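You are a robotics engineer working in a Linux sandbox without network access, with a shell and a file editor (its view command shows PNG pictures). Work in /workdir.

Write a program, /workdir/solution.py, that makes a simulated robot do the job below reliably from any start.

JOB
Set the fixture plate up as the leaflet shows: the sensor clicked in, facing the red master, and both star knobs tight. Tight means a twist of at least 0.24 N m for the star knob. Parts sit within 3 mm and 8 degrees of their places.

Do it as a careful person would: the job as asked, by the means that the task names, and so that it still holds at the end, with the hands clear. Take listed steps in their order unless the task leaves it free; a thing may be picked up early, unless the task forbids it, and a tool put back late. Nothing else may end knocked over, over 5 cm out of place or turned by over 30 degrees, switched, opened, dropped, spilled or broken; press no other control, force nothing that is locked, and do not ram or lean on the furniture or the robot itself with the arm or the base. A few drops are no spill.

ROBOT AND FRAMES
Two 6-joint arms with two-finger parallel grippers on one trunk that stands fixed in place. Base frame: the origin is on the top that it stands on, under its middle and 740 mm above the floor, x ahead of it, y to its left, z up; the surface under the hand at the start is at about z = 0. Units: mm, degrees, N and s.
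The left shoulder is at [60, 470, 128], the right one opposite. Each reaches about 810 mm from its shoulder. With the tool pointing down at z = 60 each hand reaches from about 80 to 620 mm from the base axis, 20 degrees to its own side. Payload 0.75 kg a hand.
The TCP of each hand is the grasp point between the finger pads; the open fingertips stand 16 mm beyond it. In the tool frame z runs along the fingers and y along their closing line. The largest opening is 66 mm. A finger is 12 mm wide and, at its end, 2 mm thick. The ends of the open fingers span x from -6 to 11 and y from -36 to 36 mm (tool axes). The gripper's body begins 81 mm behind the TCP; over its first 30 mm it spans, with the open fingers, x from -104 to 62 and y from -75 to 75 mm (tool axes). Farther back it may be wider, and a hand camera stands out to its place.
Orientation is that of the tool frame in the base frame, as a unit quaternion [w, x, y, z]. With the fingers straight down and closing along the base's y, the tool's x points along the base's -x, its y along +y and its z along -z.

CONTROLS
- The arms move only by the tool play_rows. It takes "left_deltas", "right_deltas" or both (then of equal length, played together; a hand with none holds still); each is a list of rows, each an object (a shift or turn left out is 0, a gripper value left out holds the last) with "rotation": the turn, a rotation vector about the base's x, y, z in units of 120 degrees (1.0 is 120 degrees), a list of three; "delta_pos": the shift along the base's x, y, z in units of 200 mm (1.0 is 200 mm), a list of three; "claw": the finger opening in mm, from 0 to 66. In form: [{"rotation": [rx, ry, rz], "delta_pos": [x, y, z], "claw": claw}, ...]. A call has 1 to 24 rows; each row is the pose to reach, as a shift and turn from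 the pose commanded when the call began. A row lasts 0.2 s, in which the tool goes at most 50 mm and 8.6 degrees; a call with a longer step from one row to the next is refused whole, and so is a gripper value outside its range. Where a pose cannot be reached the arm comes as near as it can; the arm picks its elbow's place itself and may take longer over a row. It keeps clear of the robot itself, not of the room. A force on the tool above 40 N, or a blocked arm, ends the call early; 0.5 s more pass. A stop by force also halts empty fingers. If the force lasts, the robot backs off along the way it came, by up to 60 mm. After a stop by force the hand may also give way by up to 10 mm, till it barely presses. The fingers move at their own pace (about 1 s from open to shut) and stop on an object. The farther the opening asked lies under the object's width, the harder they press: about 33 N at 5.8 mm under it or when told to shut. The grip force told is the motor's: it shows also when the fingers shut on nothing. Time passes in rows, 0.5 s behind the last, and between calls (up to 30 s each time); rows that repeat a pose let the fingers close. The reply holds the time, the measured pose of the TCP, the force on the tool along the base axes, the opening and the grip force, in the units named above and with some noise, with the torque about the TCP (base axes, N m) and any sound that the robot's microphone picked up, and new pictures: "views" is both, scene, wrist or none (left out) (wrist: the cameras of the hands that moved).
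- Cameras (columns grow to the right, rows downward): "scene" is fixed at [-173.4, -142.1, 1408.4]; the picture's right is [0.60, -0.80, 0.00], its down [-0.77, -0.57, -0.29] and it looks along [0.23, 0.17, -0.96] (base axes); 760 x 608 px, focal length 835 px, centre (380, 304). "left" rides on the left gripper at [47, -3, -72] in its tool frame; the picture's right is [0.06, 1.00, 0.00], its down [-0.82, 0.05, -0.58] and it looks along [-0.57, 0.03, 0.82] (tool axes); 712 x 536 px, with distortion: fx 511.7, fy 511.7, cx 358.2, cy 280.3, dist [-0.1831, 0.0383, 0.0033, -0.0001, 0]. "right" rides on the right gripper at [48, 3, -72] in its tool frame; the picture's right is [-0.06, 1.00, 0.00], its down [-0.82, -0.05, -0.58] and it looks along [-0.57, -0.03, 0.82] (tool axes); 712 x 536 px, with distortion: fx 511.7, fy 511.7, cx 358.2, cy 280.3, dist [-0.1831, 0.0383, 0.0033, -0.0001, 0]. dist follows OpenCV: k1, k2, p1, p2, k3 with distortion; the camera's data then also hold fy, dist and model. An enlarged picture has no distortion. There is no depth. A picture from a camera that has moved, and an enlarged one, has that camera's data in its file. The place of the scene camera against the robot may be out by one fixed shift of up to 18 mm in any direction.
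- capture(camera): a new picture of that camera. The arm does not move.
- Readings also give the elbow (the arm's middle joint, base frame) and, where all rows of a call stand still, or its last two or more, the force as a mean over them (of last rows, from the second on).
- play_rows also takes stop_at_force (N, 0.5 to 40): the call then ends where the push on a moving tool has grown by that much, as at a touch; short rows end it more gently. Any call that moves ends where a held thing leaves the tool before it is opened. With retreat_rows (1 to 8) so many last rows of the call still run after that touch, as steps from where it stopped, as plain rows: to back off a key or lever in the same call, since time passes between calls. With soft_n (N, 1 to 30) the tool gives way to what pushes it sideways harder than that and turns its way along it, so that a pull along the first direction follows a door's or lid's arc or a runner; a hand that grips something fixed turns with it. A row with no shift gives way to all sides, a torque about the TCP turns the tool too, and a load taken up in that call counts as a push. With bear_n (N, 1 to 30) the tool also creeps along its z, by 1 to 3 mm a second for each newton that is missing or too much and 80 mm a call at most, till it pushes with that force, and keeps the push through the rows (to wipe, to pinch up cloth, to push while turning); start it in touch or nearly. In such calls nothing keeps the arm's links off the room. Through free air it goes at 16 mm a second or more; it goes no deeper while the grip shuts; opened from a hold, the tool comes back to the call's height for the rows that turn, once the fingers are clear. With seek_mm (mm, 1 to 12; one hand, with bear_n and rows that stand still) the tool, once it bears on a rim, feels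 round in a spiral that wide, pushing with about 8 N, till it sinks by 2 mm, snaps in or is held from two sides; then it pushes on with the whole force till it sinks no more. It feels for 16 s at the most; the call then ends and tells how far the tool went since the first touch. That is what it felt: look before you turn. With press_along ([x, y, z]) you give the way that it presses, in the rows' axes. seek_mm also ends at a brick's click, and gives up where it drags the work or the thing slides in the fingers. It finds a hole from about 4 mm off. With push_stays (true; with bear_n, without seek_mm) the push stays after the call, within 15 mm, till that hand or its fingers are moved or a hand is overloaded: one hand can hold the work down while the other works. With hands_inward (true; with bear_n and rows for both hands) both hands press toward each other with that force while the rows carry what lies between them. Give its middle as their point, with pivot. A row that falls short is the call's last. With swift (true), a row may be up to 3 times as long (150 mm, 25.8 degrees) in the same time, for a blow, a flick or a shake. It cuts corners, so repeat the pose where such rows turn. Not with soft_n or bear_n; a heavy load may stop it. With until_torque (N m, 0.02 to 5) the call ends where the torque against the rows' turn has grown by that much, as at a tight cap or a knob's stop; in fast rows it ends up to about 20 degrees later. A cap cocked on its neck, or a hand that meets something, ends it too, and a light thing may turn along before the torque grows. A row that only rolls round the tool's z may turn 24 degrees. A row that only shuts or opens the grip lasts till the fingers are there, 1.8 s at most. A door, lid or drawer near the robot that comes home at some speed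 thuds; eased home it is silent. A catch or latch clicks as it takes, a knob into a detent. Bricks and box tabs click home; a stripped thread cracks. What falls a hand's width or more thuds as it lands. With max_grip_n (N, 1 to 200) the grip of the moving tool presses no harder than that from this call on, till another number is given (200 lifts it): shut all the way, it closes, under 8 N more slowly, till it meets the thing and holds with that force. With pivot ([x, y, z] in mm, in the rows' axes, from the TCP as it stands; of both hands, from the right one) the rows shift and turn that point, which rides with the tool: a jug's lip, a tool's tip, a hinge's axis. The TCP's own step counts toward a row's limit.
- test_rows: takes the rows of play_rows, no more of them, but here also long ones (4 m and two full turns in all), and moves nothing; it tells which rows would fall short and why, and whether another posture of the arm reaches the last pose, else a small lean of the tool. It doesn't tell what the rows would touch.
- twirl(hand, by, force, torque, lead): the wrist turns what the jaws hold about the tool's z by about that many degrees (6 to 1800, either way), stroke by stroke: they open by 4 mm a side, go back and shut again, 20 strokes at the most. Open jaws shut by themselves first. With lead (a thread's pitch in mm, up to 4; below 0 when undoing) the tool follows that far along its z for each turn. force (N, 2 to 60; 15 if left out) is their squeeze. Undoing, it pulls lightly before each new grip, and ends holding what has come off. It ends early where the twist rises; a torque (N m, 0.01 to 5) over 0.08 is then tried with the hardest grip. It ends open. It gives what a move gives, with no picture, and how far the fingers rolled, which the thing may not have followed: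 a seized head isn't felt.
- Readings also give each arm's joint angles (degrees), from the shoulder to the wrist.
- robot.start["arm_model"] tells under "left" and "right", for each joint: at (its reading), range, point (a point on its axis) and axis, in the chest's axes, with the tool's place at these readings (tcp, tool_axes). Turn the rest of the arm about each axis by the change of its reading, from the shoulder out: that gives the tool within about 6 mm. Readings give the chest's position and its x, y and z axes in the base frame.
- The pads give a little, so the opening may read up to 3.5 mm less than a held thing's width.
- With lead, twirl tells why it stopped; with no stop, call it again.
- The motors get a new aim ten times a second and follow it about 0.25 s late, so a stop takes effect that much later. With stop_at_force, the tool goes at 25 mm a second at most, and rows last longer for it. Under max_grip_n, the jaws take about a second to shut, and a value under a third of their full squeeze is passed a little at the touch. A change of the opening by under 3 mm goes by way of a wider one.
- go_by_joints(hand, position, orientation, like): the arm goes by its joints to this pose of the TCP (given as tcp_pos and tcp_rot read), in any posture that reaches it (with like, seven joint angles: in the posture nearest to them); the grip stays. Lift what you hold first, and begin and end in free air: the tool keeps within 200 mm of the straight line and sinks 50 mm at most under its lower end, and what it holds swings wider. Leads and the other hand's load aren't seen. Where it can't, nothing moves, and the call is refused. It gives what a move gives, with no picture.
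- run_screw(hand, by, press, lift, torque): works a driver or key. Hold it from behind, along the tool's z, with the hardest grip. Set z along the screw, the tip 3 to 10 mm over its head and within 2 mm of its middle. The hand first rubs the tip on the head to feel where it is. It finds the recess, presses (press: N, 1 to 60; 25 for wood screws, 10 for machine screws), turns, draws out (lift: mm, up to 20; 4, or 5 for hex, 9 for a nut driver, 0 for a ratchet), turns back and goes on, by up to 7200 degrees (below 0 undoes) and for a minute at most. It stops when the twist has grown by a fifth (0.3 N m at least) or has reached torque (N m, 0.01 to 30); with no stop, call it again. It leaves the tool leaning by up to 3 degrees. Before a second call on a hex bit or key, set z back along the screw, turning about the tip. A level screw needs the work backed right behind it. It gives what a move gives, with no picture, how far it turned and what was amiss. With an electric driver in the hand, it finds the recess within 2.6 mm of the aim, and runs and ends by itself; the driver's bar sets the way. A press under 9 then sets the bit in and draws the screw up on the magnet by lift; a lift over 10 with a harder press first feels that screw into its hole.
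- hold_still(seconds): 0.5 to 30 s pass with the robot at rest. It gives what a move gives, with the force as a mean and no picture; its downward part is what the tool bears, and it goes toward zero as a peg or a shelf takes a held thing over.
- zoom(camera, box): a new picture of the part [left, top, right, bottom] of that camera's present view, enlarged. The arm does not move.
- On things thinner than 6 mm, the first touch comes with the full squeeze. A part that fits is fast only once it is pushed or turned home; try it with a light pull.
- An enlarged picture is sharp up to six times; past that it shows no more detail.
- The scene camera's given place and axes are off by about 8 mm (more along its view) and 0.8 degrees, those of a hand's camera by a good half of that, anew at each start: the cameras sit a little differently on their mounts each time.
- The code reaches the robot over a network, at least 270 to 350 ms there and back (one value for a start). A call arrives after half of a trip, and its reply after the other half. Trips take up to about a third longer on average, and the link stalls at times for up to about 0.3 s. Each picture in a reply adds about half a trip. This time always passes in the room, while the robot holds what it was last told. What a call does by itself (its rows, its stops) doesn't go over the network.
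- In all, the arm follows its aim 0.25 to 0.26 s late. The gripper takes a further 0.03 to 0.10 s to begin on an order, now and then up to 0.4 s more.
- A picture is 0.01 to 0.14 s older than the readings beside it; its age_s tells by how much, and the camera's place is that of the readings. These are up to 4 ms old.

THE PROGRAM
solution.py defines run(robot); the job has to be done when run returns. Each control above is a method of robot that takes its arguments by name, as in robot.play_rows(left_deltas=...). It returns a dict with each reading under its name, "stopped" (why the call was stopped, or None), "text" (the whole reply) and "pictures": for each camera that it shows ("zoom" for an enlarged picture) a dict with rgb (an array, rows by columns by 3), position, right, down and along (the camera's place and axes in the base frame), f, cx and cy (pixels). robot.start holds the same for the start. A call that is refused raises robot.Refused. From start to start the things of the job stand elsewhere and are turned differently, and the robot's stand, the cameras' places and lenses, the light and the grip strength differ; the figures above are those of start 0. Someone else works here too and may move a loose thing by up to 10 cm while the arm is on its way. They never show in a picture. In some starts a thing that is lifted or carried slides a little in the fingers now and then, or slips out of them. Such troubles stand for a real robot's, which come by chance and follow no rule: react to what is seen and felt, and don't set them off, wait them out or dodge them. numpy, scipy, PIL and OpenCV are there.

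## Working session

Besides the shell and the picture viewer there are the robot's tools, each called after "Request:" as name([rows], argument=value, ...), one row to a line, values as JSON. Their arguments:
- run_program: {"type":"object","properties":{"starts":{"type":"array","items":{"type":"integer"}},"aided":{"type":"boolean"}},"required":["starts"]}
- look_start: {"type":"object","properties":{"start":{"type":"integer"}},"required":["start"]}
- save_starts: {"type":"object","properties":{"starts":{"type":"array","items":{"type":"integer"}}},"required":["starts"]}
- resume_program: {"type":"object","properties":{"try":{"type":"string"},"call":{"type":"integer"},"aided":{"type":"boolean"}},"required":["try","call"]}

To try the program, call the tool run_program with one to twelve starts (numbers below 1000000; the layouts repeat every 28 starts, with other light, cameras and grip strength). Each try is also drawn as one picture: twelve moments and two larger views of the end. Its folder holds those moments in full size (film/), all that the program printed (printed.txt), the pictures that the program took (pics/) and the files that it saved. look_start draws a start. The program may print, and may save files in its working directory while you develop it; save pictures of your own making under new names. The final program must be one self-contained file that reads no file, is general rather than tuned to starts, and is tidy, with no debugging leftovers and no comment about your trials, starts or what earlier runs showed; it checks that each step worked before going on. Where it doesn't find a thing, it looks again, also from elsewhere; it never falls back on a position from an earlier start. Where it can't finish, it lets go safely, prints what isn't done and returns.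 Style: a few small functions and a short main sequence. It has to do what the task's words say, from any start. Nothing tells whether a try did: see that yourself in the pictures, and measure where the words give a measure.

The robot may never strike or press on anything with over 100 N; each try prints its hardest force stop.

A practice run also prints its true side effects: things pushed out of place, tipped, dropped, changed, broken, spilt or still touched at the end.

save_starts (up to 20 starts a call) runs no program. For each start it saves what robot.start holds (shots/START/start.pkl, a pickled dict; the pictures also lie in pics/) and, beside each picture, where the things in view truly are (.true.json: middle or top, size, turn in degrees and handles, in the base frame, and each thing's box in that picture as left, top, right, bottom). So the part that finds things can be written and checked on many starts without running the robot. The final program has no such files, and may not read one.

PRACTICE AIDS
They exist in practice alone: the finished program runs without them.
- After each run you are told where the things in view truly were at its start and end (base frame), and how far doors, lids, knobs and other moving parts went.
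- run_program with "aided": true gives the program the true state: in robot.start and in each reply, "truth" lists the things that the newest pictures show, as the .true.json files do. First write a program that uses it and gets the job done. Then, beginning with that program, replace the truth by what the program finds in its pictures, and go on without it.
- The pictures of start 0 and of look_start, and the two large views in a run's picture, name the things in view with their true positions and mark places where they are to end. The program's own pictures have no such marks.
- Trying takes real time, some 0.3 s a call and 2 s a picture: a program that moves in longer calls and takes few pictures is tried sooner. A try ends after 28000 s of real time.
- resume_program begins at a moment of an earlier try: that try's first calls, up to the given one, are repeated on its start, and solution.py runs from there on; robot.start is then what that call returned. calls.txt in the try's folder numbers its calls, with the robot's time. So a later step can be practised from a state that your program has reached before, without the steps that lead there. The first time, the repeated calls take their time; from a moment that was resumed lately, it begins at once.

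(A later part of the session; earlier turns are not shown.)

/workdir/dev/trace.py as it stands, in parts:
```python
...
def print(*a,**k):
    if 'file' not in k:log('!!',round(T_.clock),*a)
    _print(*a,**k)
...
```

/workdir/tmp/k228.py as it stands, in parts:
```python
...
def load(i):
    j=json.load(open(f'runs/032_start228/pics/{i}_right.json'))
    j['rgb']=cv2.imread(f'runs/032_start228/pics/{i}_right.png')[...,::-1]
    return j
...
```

View /workdir/tmp/k228.png

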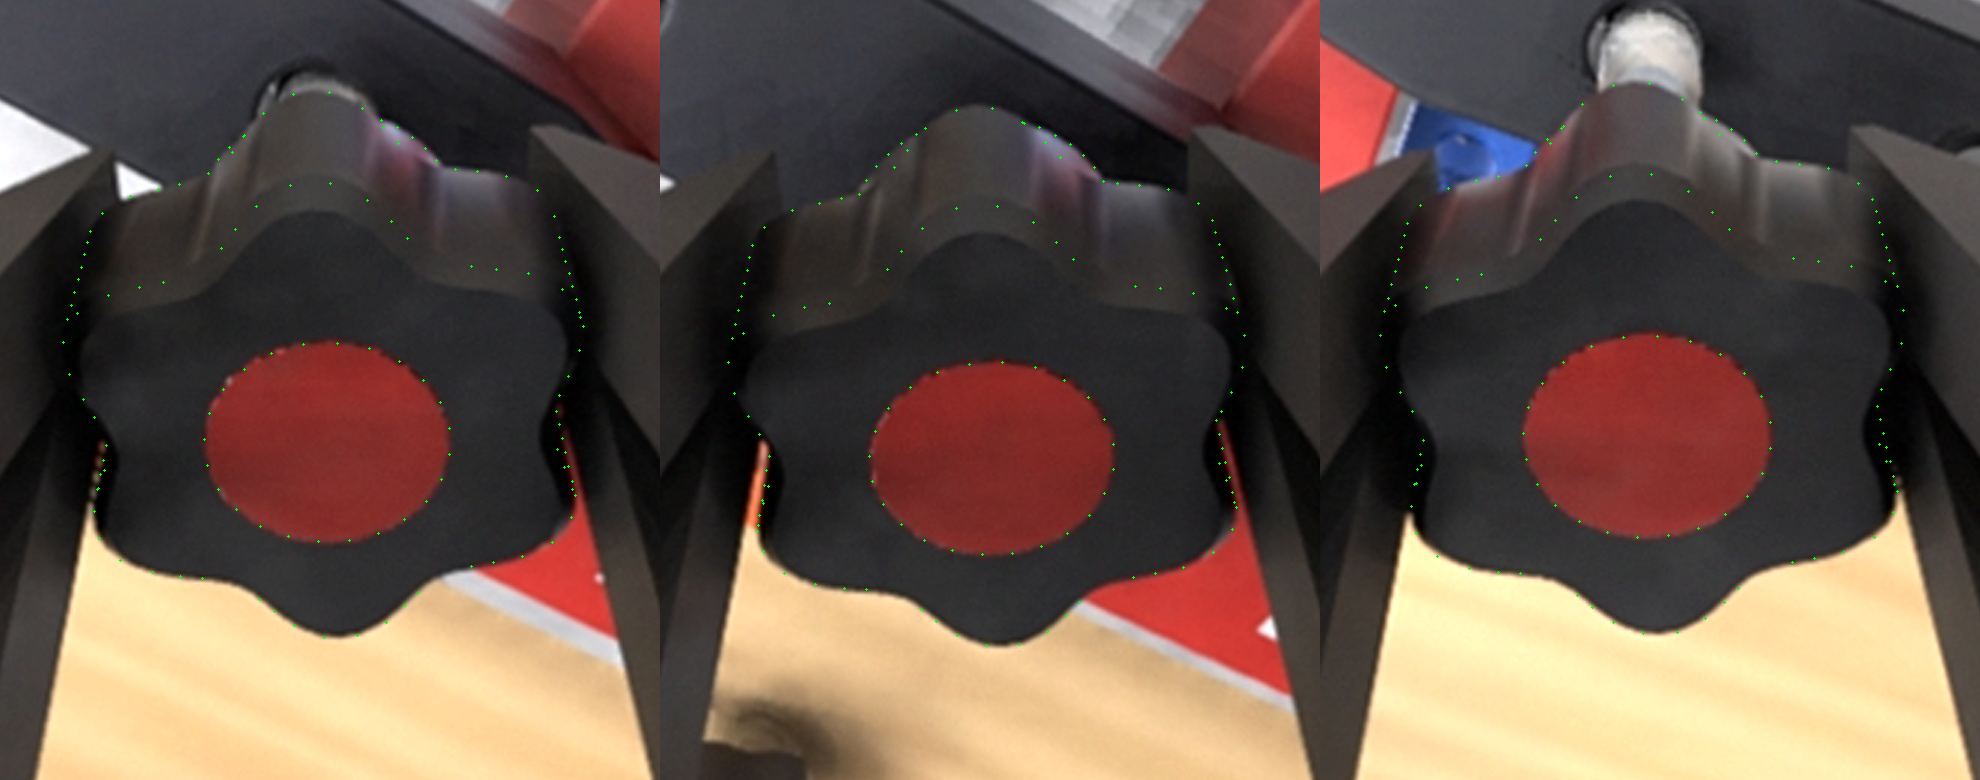

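```bash
cd /workdir && cat > solution.py <<'E'
def run(robot):
    s = robot.start
    print(s["text"][:1500])
    for t in s.get("truth") or []:
        if "knob" in str(t):
            print(t)
E
```

```text
(no output)
```

Request:
resume_program(try="032_start228", call=758, aided=true)

```text
start 228: the program ran to its end; ended at 1331 s after 0 calls; force stops 1, the hardest at 40 N; side effects: fx knob0 is still touched; picture: runs/033_start228/film.png
truly, at the start (base frame, mm): rest pin middle [267.0, 114.0, 12.0], turned 128.0 degrees; rest pin middle [76.0, -30.0, 12.0], turned 32.0 degrees; rest pin middle [166.0, -63.0, 12.0], turned 66.0 degrees; heel post middle [45.0, 251.0, 27.0], turned 55.0 degrees; heel post middle [29.0, 116.0, 27.0], turned -128.0 degrees; orange corner locator middle [140.0, 87.0, 12.0], turned -129.0 degrees; blue corner locator middle [254.0, 255.0, 12.0], turned 117.0 degrees; blue corner locator middle [345.0, 345.0, 12.0], turned -9.0 degrees; blue corner locator middle [250.0, 188.0, 12.0], turned -174.0 degrees; sensor holder middle [385.0, 196.0, 14.0], turned 97.0 degrees; setting master middle [367.0, -376.0, 26.0], turned -61.0 degrees; clamp strap middle [103.0, -160.0, 6.0], turned -105.0 degrees; clamp strap middle [377.0, -193.0, 6.0], turned -115.0 degrees; part sensor middle [469.0, 292.0, 21.0], turned 115.0 degrees; star knob middle [-5.0, -186.0, 13.0], turned 156.0 degrees; star knob middle [218.0, -407.0, 13.0], turned 150.0 degrees
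truly, at the end (base frame, mm): rest pin middle [274.0, -8.0, 32.0], turned 71.0 degrees; heel post middle [250.0, 52.0, 48.0], turned 121.0 degrees; orange corner locator middle [214.0, 2.0, 44.0], turned -89.0 degrees; blue corner locator middle [287.0, -102.0, 44.0], turned 90.0 degrees; blue corner locator middle [214.0, -102.0, 44.0], turned 0.0 degrees; blue corner locator middle [287.0, 2.0, 44.0], turned -180.0 degrees; sensor holder middle [312.0, -50.0, 46.0], turned -90.0 degrees; setting master middle [251.0, -49.0, 70.0], turned -90.0 degrees; clamp strap middle [250.0, 25.0, 70.0], turned -90.0 degrees; clamp strap middle [250.0, -123.0, 70.0], turned 90.0 degrees; part sensor middle [312.0, -50.0, 59.0], turned -90.0 degrees; star knob middle [250.0, 22.0, 97.0], turned -23.0 degrees; star knob middle [218.0, -407.0, 13.0], turned 150.0 degrees; pin rack middle [180.0, 240.0, 9.0], turned -90.0 degrees; leaflet middle [548.0, -2.0, 133.0], turned -85.0 degrees
clock: 1330.6
left_tcp_pos: [355.5, 495.6, 245.5]
left_tcp_rot: [-0.013, 0.008, 1.0, 0.006]
left_contact_force: [0.6, 0.7, 0.4]
left_ft_torque: [0.01, 0.0, 0.02]
left_width: 38.3
left_grasp_force: 0.1
left_joint angles: [-4.4, -10.9, 0.0, 98.7, -0.8, 93.6, -5.4]
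left_elbow: [62.5, 469.1, 432.0]
right_tcp_pos: [253.6, 18.2, 107.0]
right_tcp_rot: [0.001, 0.951, 0.308, -0.022]
right_contact_force: [-2.6, -6.0, -2.8]
right_ft_torque: [0.12, -0.08, 0.01]
right_width: 26.6
right_grasp_force: 32.6
right_joint angles: [67.7, 38.0, 0.0, 56.0, 1.8, 87.7, -148.4]
right_elbow: [148.7, -252.8, 328.8]
right joints allow a turn about the tool's z of: [320.0, -20.0]
chest position: [-0.1, 0.1, 128.0]
chest axes: [[1.0, 0.0, 0.0], [0.0, 1.0, 0.0], [0.0, 0.0, 1.0]]
stops so far: 1, the hardest at 40 N
stopped in row 1 (right hand): the force on the tool passed its limit at 40 N (the readings are from after the stop); the commanded pose is now the measured one
{'name': 'star knob', 'centre': [250.0, 22.0, 97.0], 'size': [32.0, 28.0, 25.0], 'yaw': -23.0, 'tilt': 4, 'foot_top_z': [83.0, 110.0]}
{'name': 'star knob', 'centre': [218.0, -407.0, 13.0], 'size': [32.0, 28.0, 25.0], 'yaw': 150.0, 'tilt': 0, 'foot_top_z': [0.0, 25.0]}
```

```bash
cd /workdir && cp solution.py tmp/probe.py && cp tmp/solution_final_032.py solution.py
```

```text
(no output)
```

```bash
cd /workdir && cmp solution.py runs/032_start20/solution.py && echo "solution.py = the build that was tried"; cat > tmp/ends.py <<'E'
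import cv2, json, glob, os, numpy as np
plates={228:(250,-50),233:(300,0),238:(300,0),243:(250,-150),20:(300,0),21:(300,100),22:(300,-100),23:(300,-100),24:(250,0),25:(300,100),26:(300,0),27:(300,0)}
ims=[]
for s,(x,y) in plates.items():
    fs=sorted(glob.glob(f'runs/032_start{s}/pics/*.png'),key=lambda f:int(os.path.basename(f).split('_')[0]))[-2:]
    f=max(fs,key=lambda f:-json.load(open(f[:-3]+'json'))['along'][2])
    j=json.load(open(f[:-3]+'json')); d=np.array([x,y,55])-j['position']
    l=np.array([j['right'],j['down'],j['along']])@d
    c=np.array([j['cx'],j['cy']])+j['f']*l[:2]/l[2]; r=int(j['f']*135/l[2])
    im=cv2.getRectSubPix(cv2.imread(f),(2*r,2*r),tuple(map(float,c)))
    im=cv2.resize(im,(440,440),interpolation=cv2.INTER_CUBIC); cv2.putText(im,str(s),(5,24),0,0.8,(0,255,255),2); ims.append(im)
cv2.imwrite('tmp/ends.png',np.vstack([np.hstack(ims[k:k+4]) for k in range(0,12,4)]))
E
python3 tmp/ends.py
```

```text
solution.py = the build that was tried
```

View /workdir/tmp/ends.png

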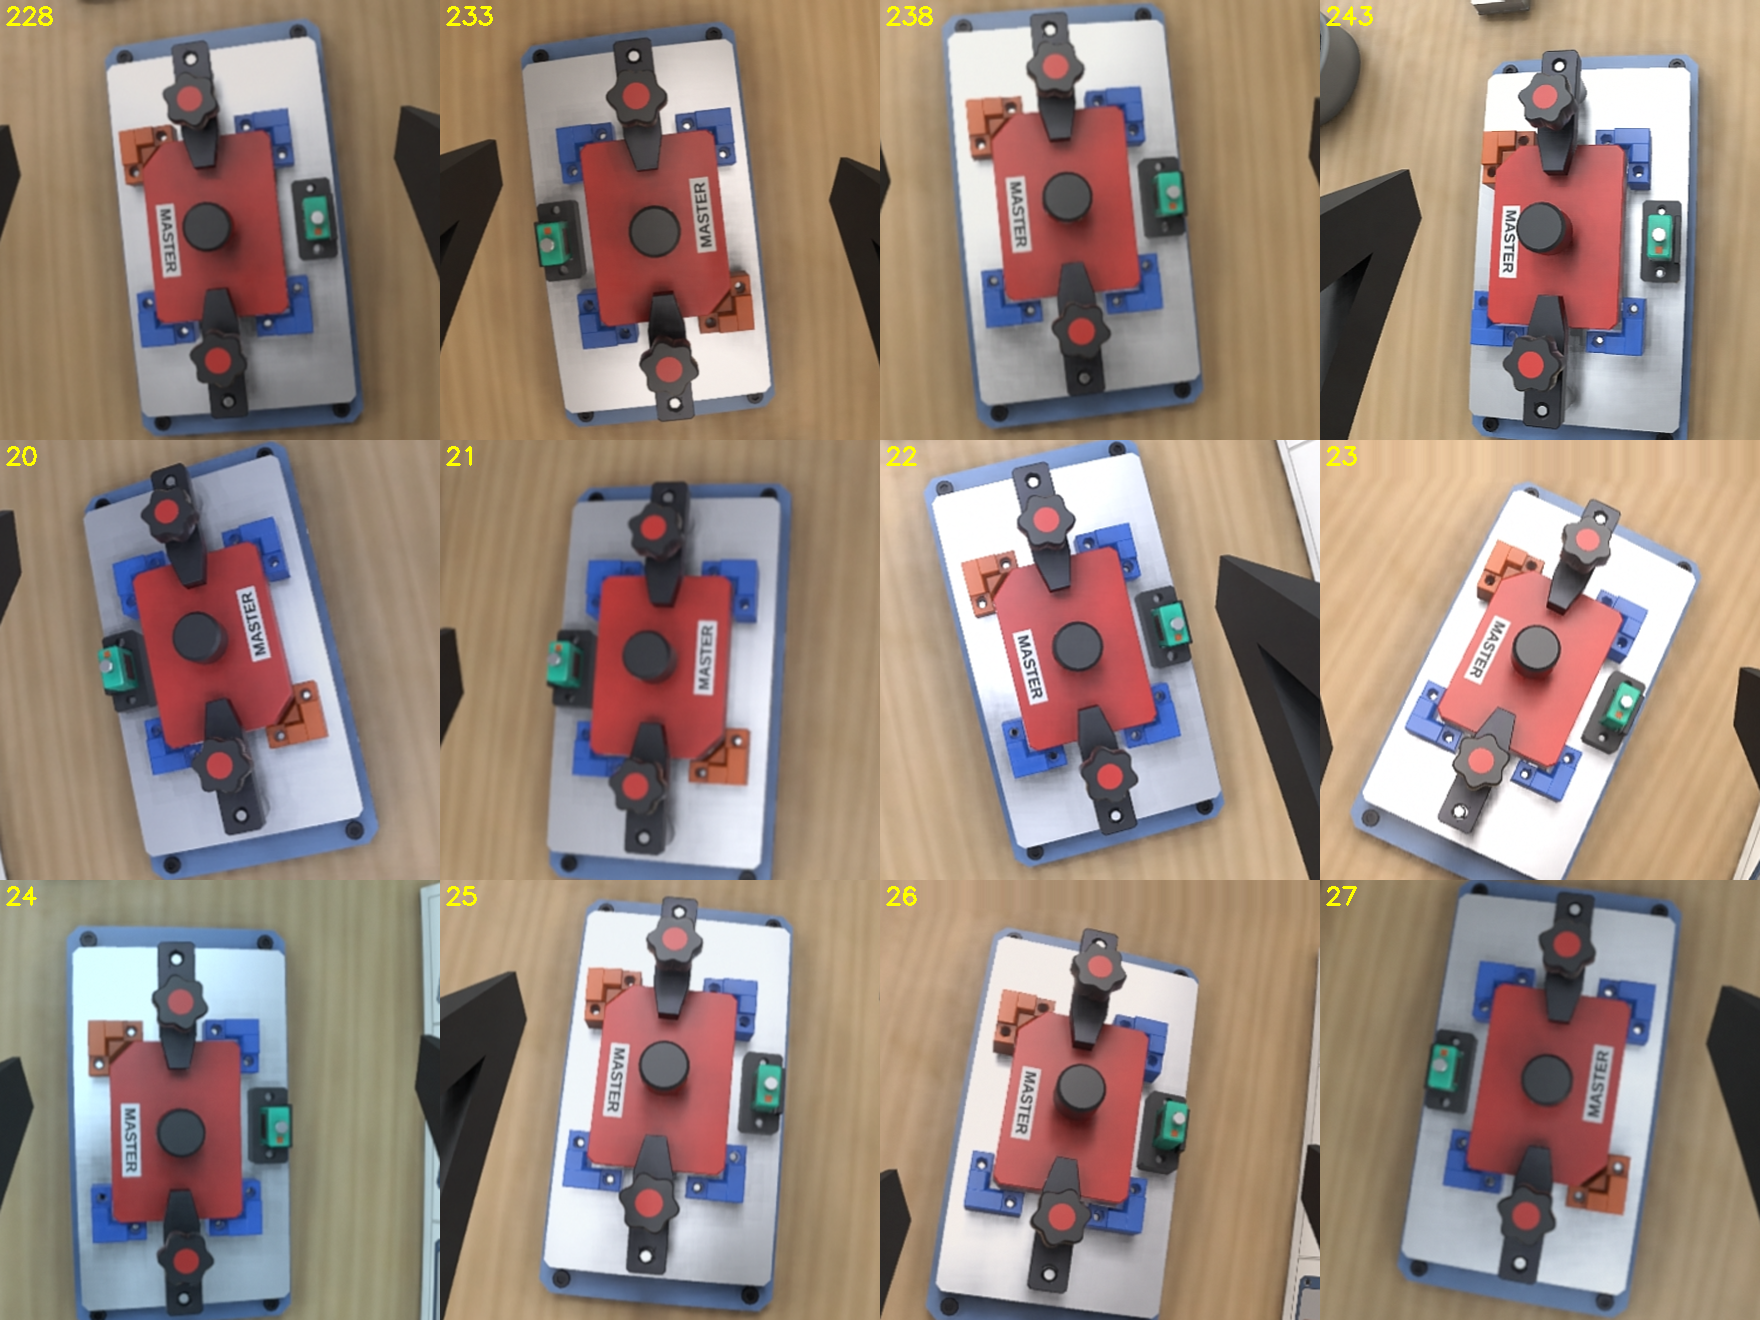

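View /workdir/runs/032_start238/film.png

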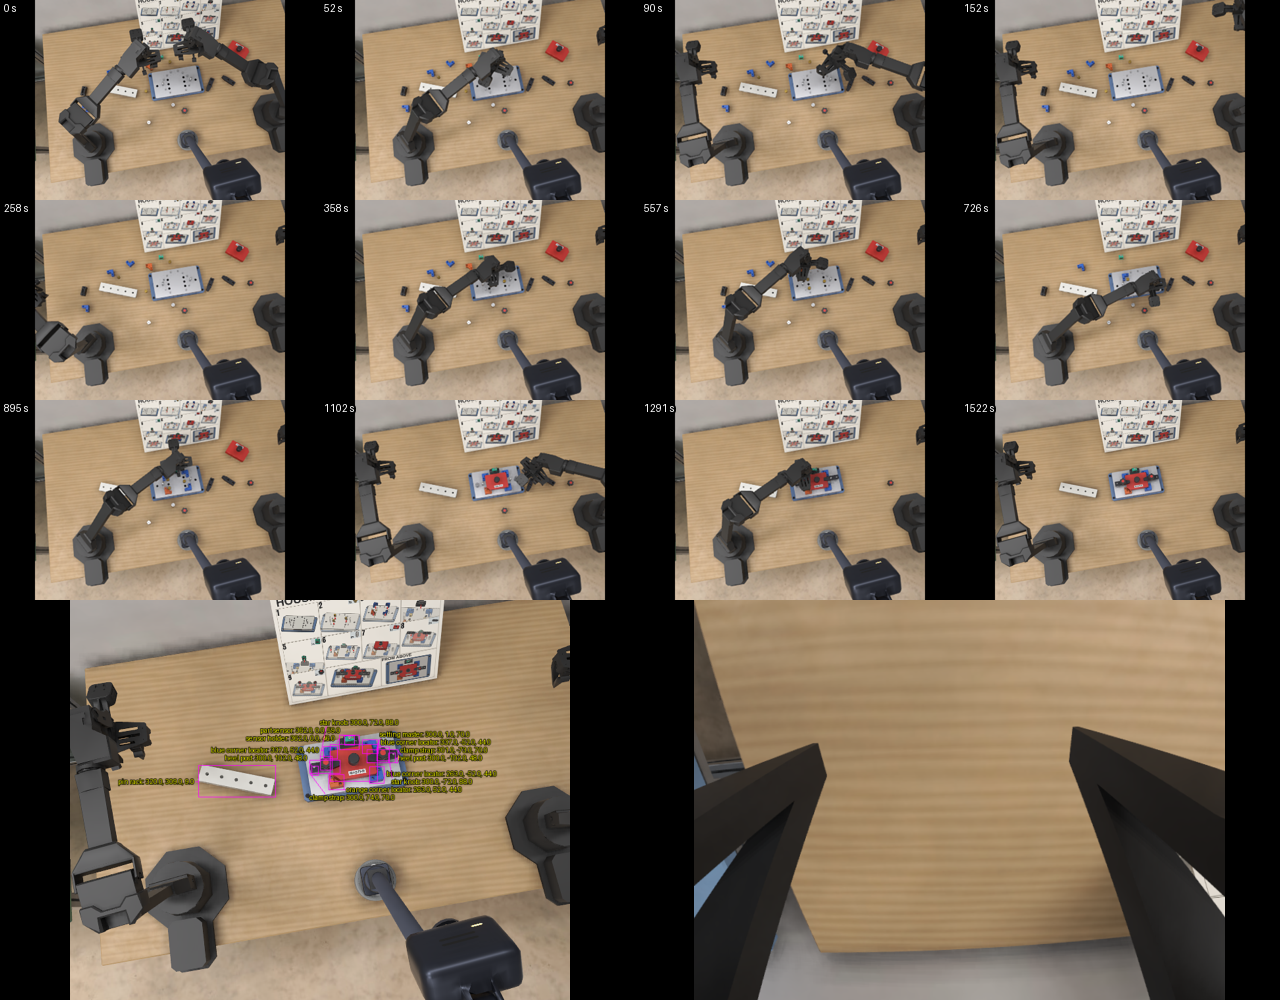

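```bash
cd /workdir && cat > tmp/pins.py <<'E'
import cv2, json, glob, os, numpy as np
plates={228:(250,-50),233:(300,0),238:(300,0),243:(250,-150),20:(300,0),21:(300,100),22:(300,-100),23:(300,-100),24:(250,0),25:(300,100),26:(300,0),27:(300,0)}
ims=[]
for s,(x,y) in plates.items():
    fs=sorted(glob.glob(f'runs/032_start{s}/pics/*.png'),key=lambda f:int(os.path.basename(f).split('_')[0]))
    for f in fs[::-1]:
        j=json.load(open(f[:-3]+'json')); d=np.array([x,y,40])-j['position']
        l=np.array([j['right'],j['down'],j['along']])@d
        if j['position'][2]<290 or l[2]<200: continue
        c=np.array([j['cx'],j['cy']])+j['f']*l[:2]/l[2]; r=int(j['f']*125/l[2])
        if not (200<c[0]<520 and 100<c[1]<400): continue
        im=cv2.resize(cv2.getRectSubPix(cv2.imread(f),(2*r,2*r),tuple(map(float,c))),(400,400),interpolation=cv2.INTER_CUBIC)
        m=im[140:260,140:260].astype(int)
        if ((m[...,2]>1.8*m[...,1])&(m[...,2]>1.8*m[...,0])).mean()<0.15: break
    cv2.putText(im,str(s),(5,24),0,0.8,(0,255,255),2); ims.append(im)
cv2.imwrite('tmp/pins.png',np.vstack([np.hstack(ims[k:k+4]) for k in range(0,12,4)]))
E
python3 tmp/pins.py
```

```text
(no output)
```

View /workdir/tmp/pins.png

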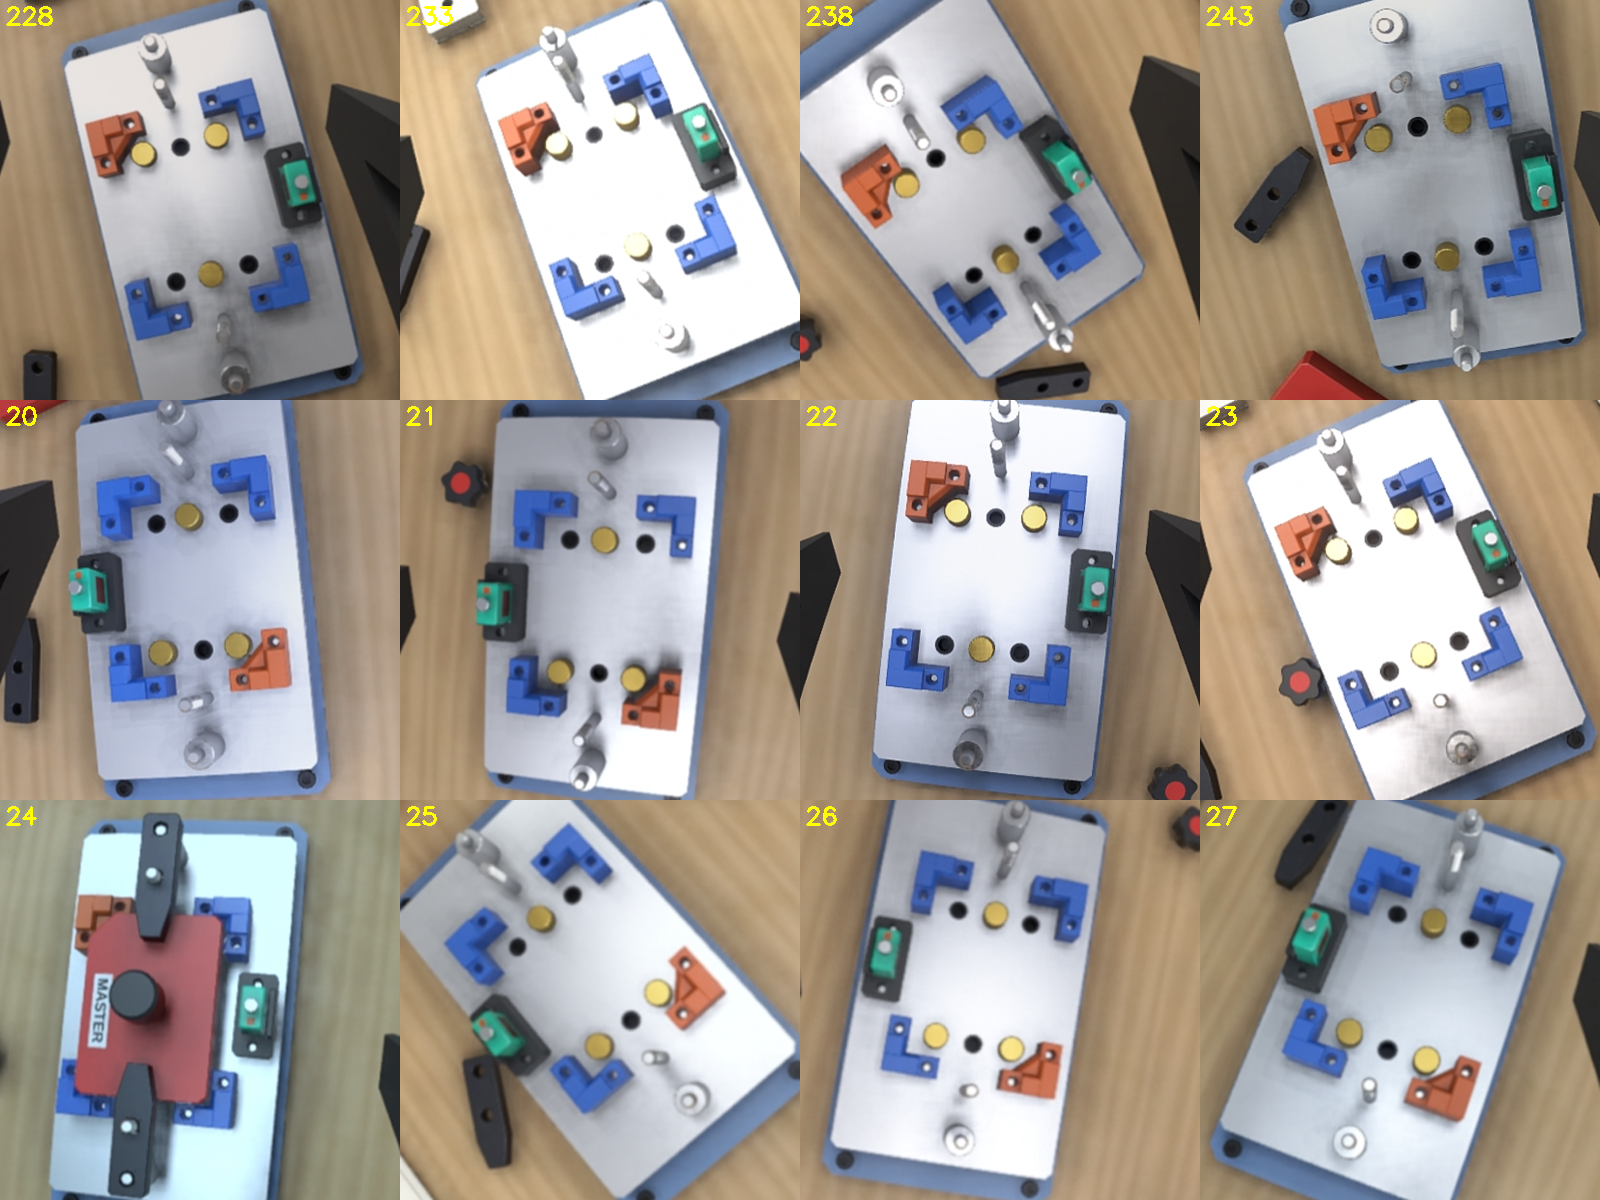

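```bash
cd /workdir && sed -e 's/^plates=.*/plates={24:(250,0)}/' -e 's/1\.8\*/1.3*/g' -e "s#^cv2.imwrite.*#cv2.imwrite('tmp/pins24.png',ims[0])#" tmp/pins.py > tmp/pins24.py && python3 tmp/pins24.py; cmp solution.py tmp/solution_final_032.py && echo same
```

```text
same
```

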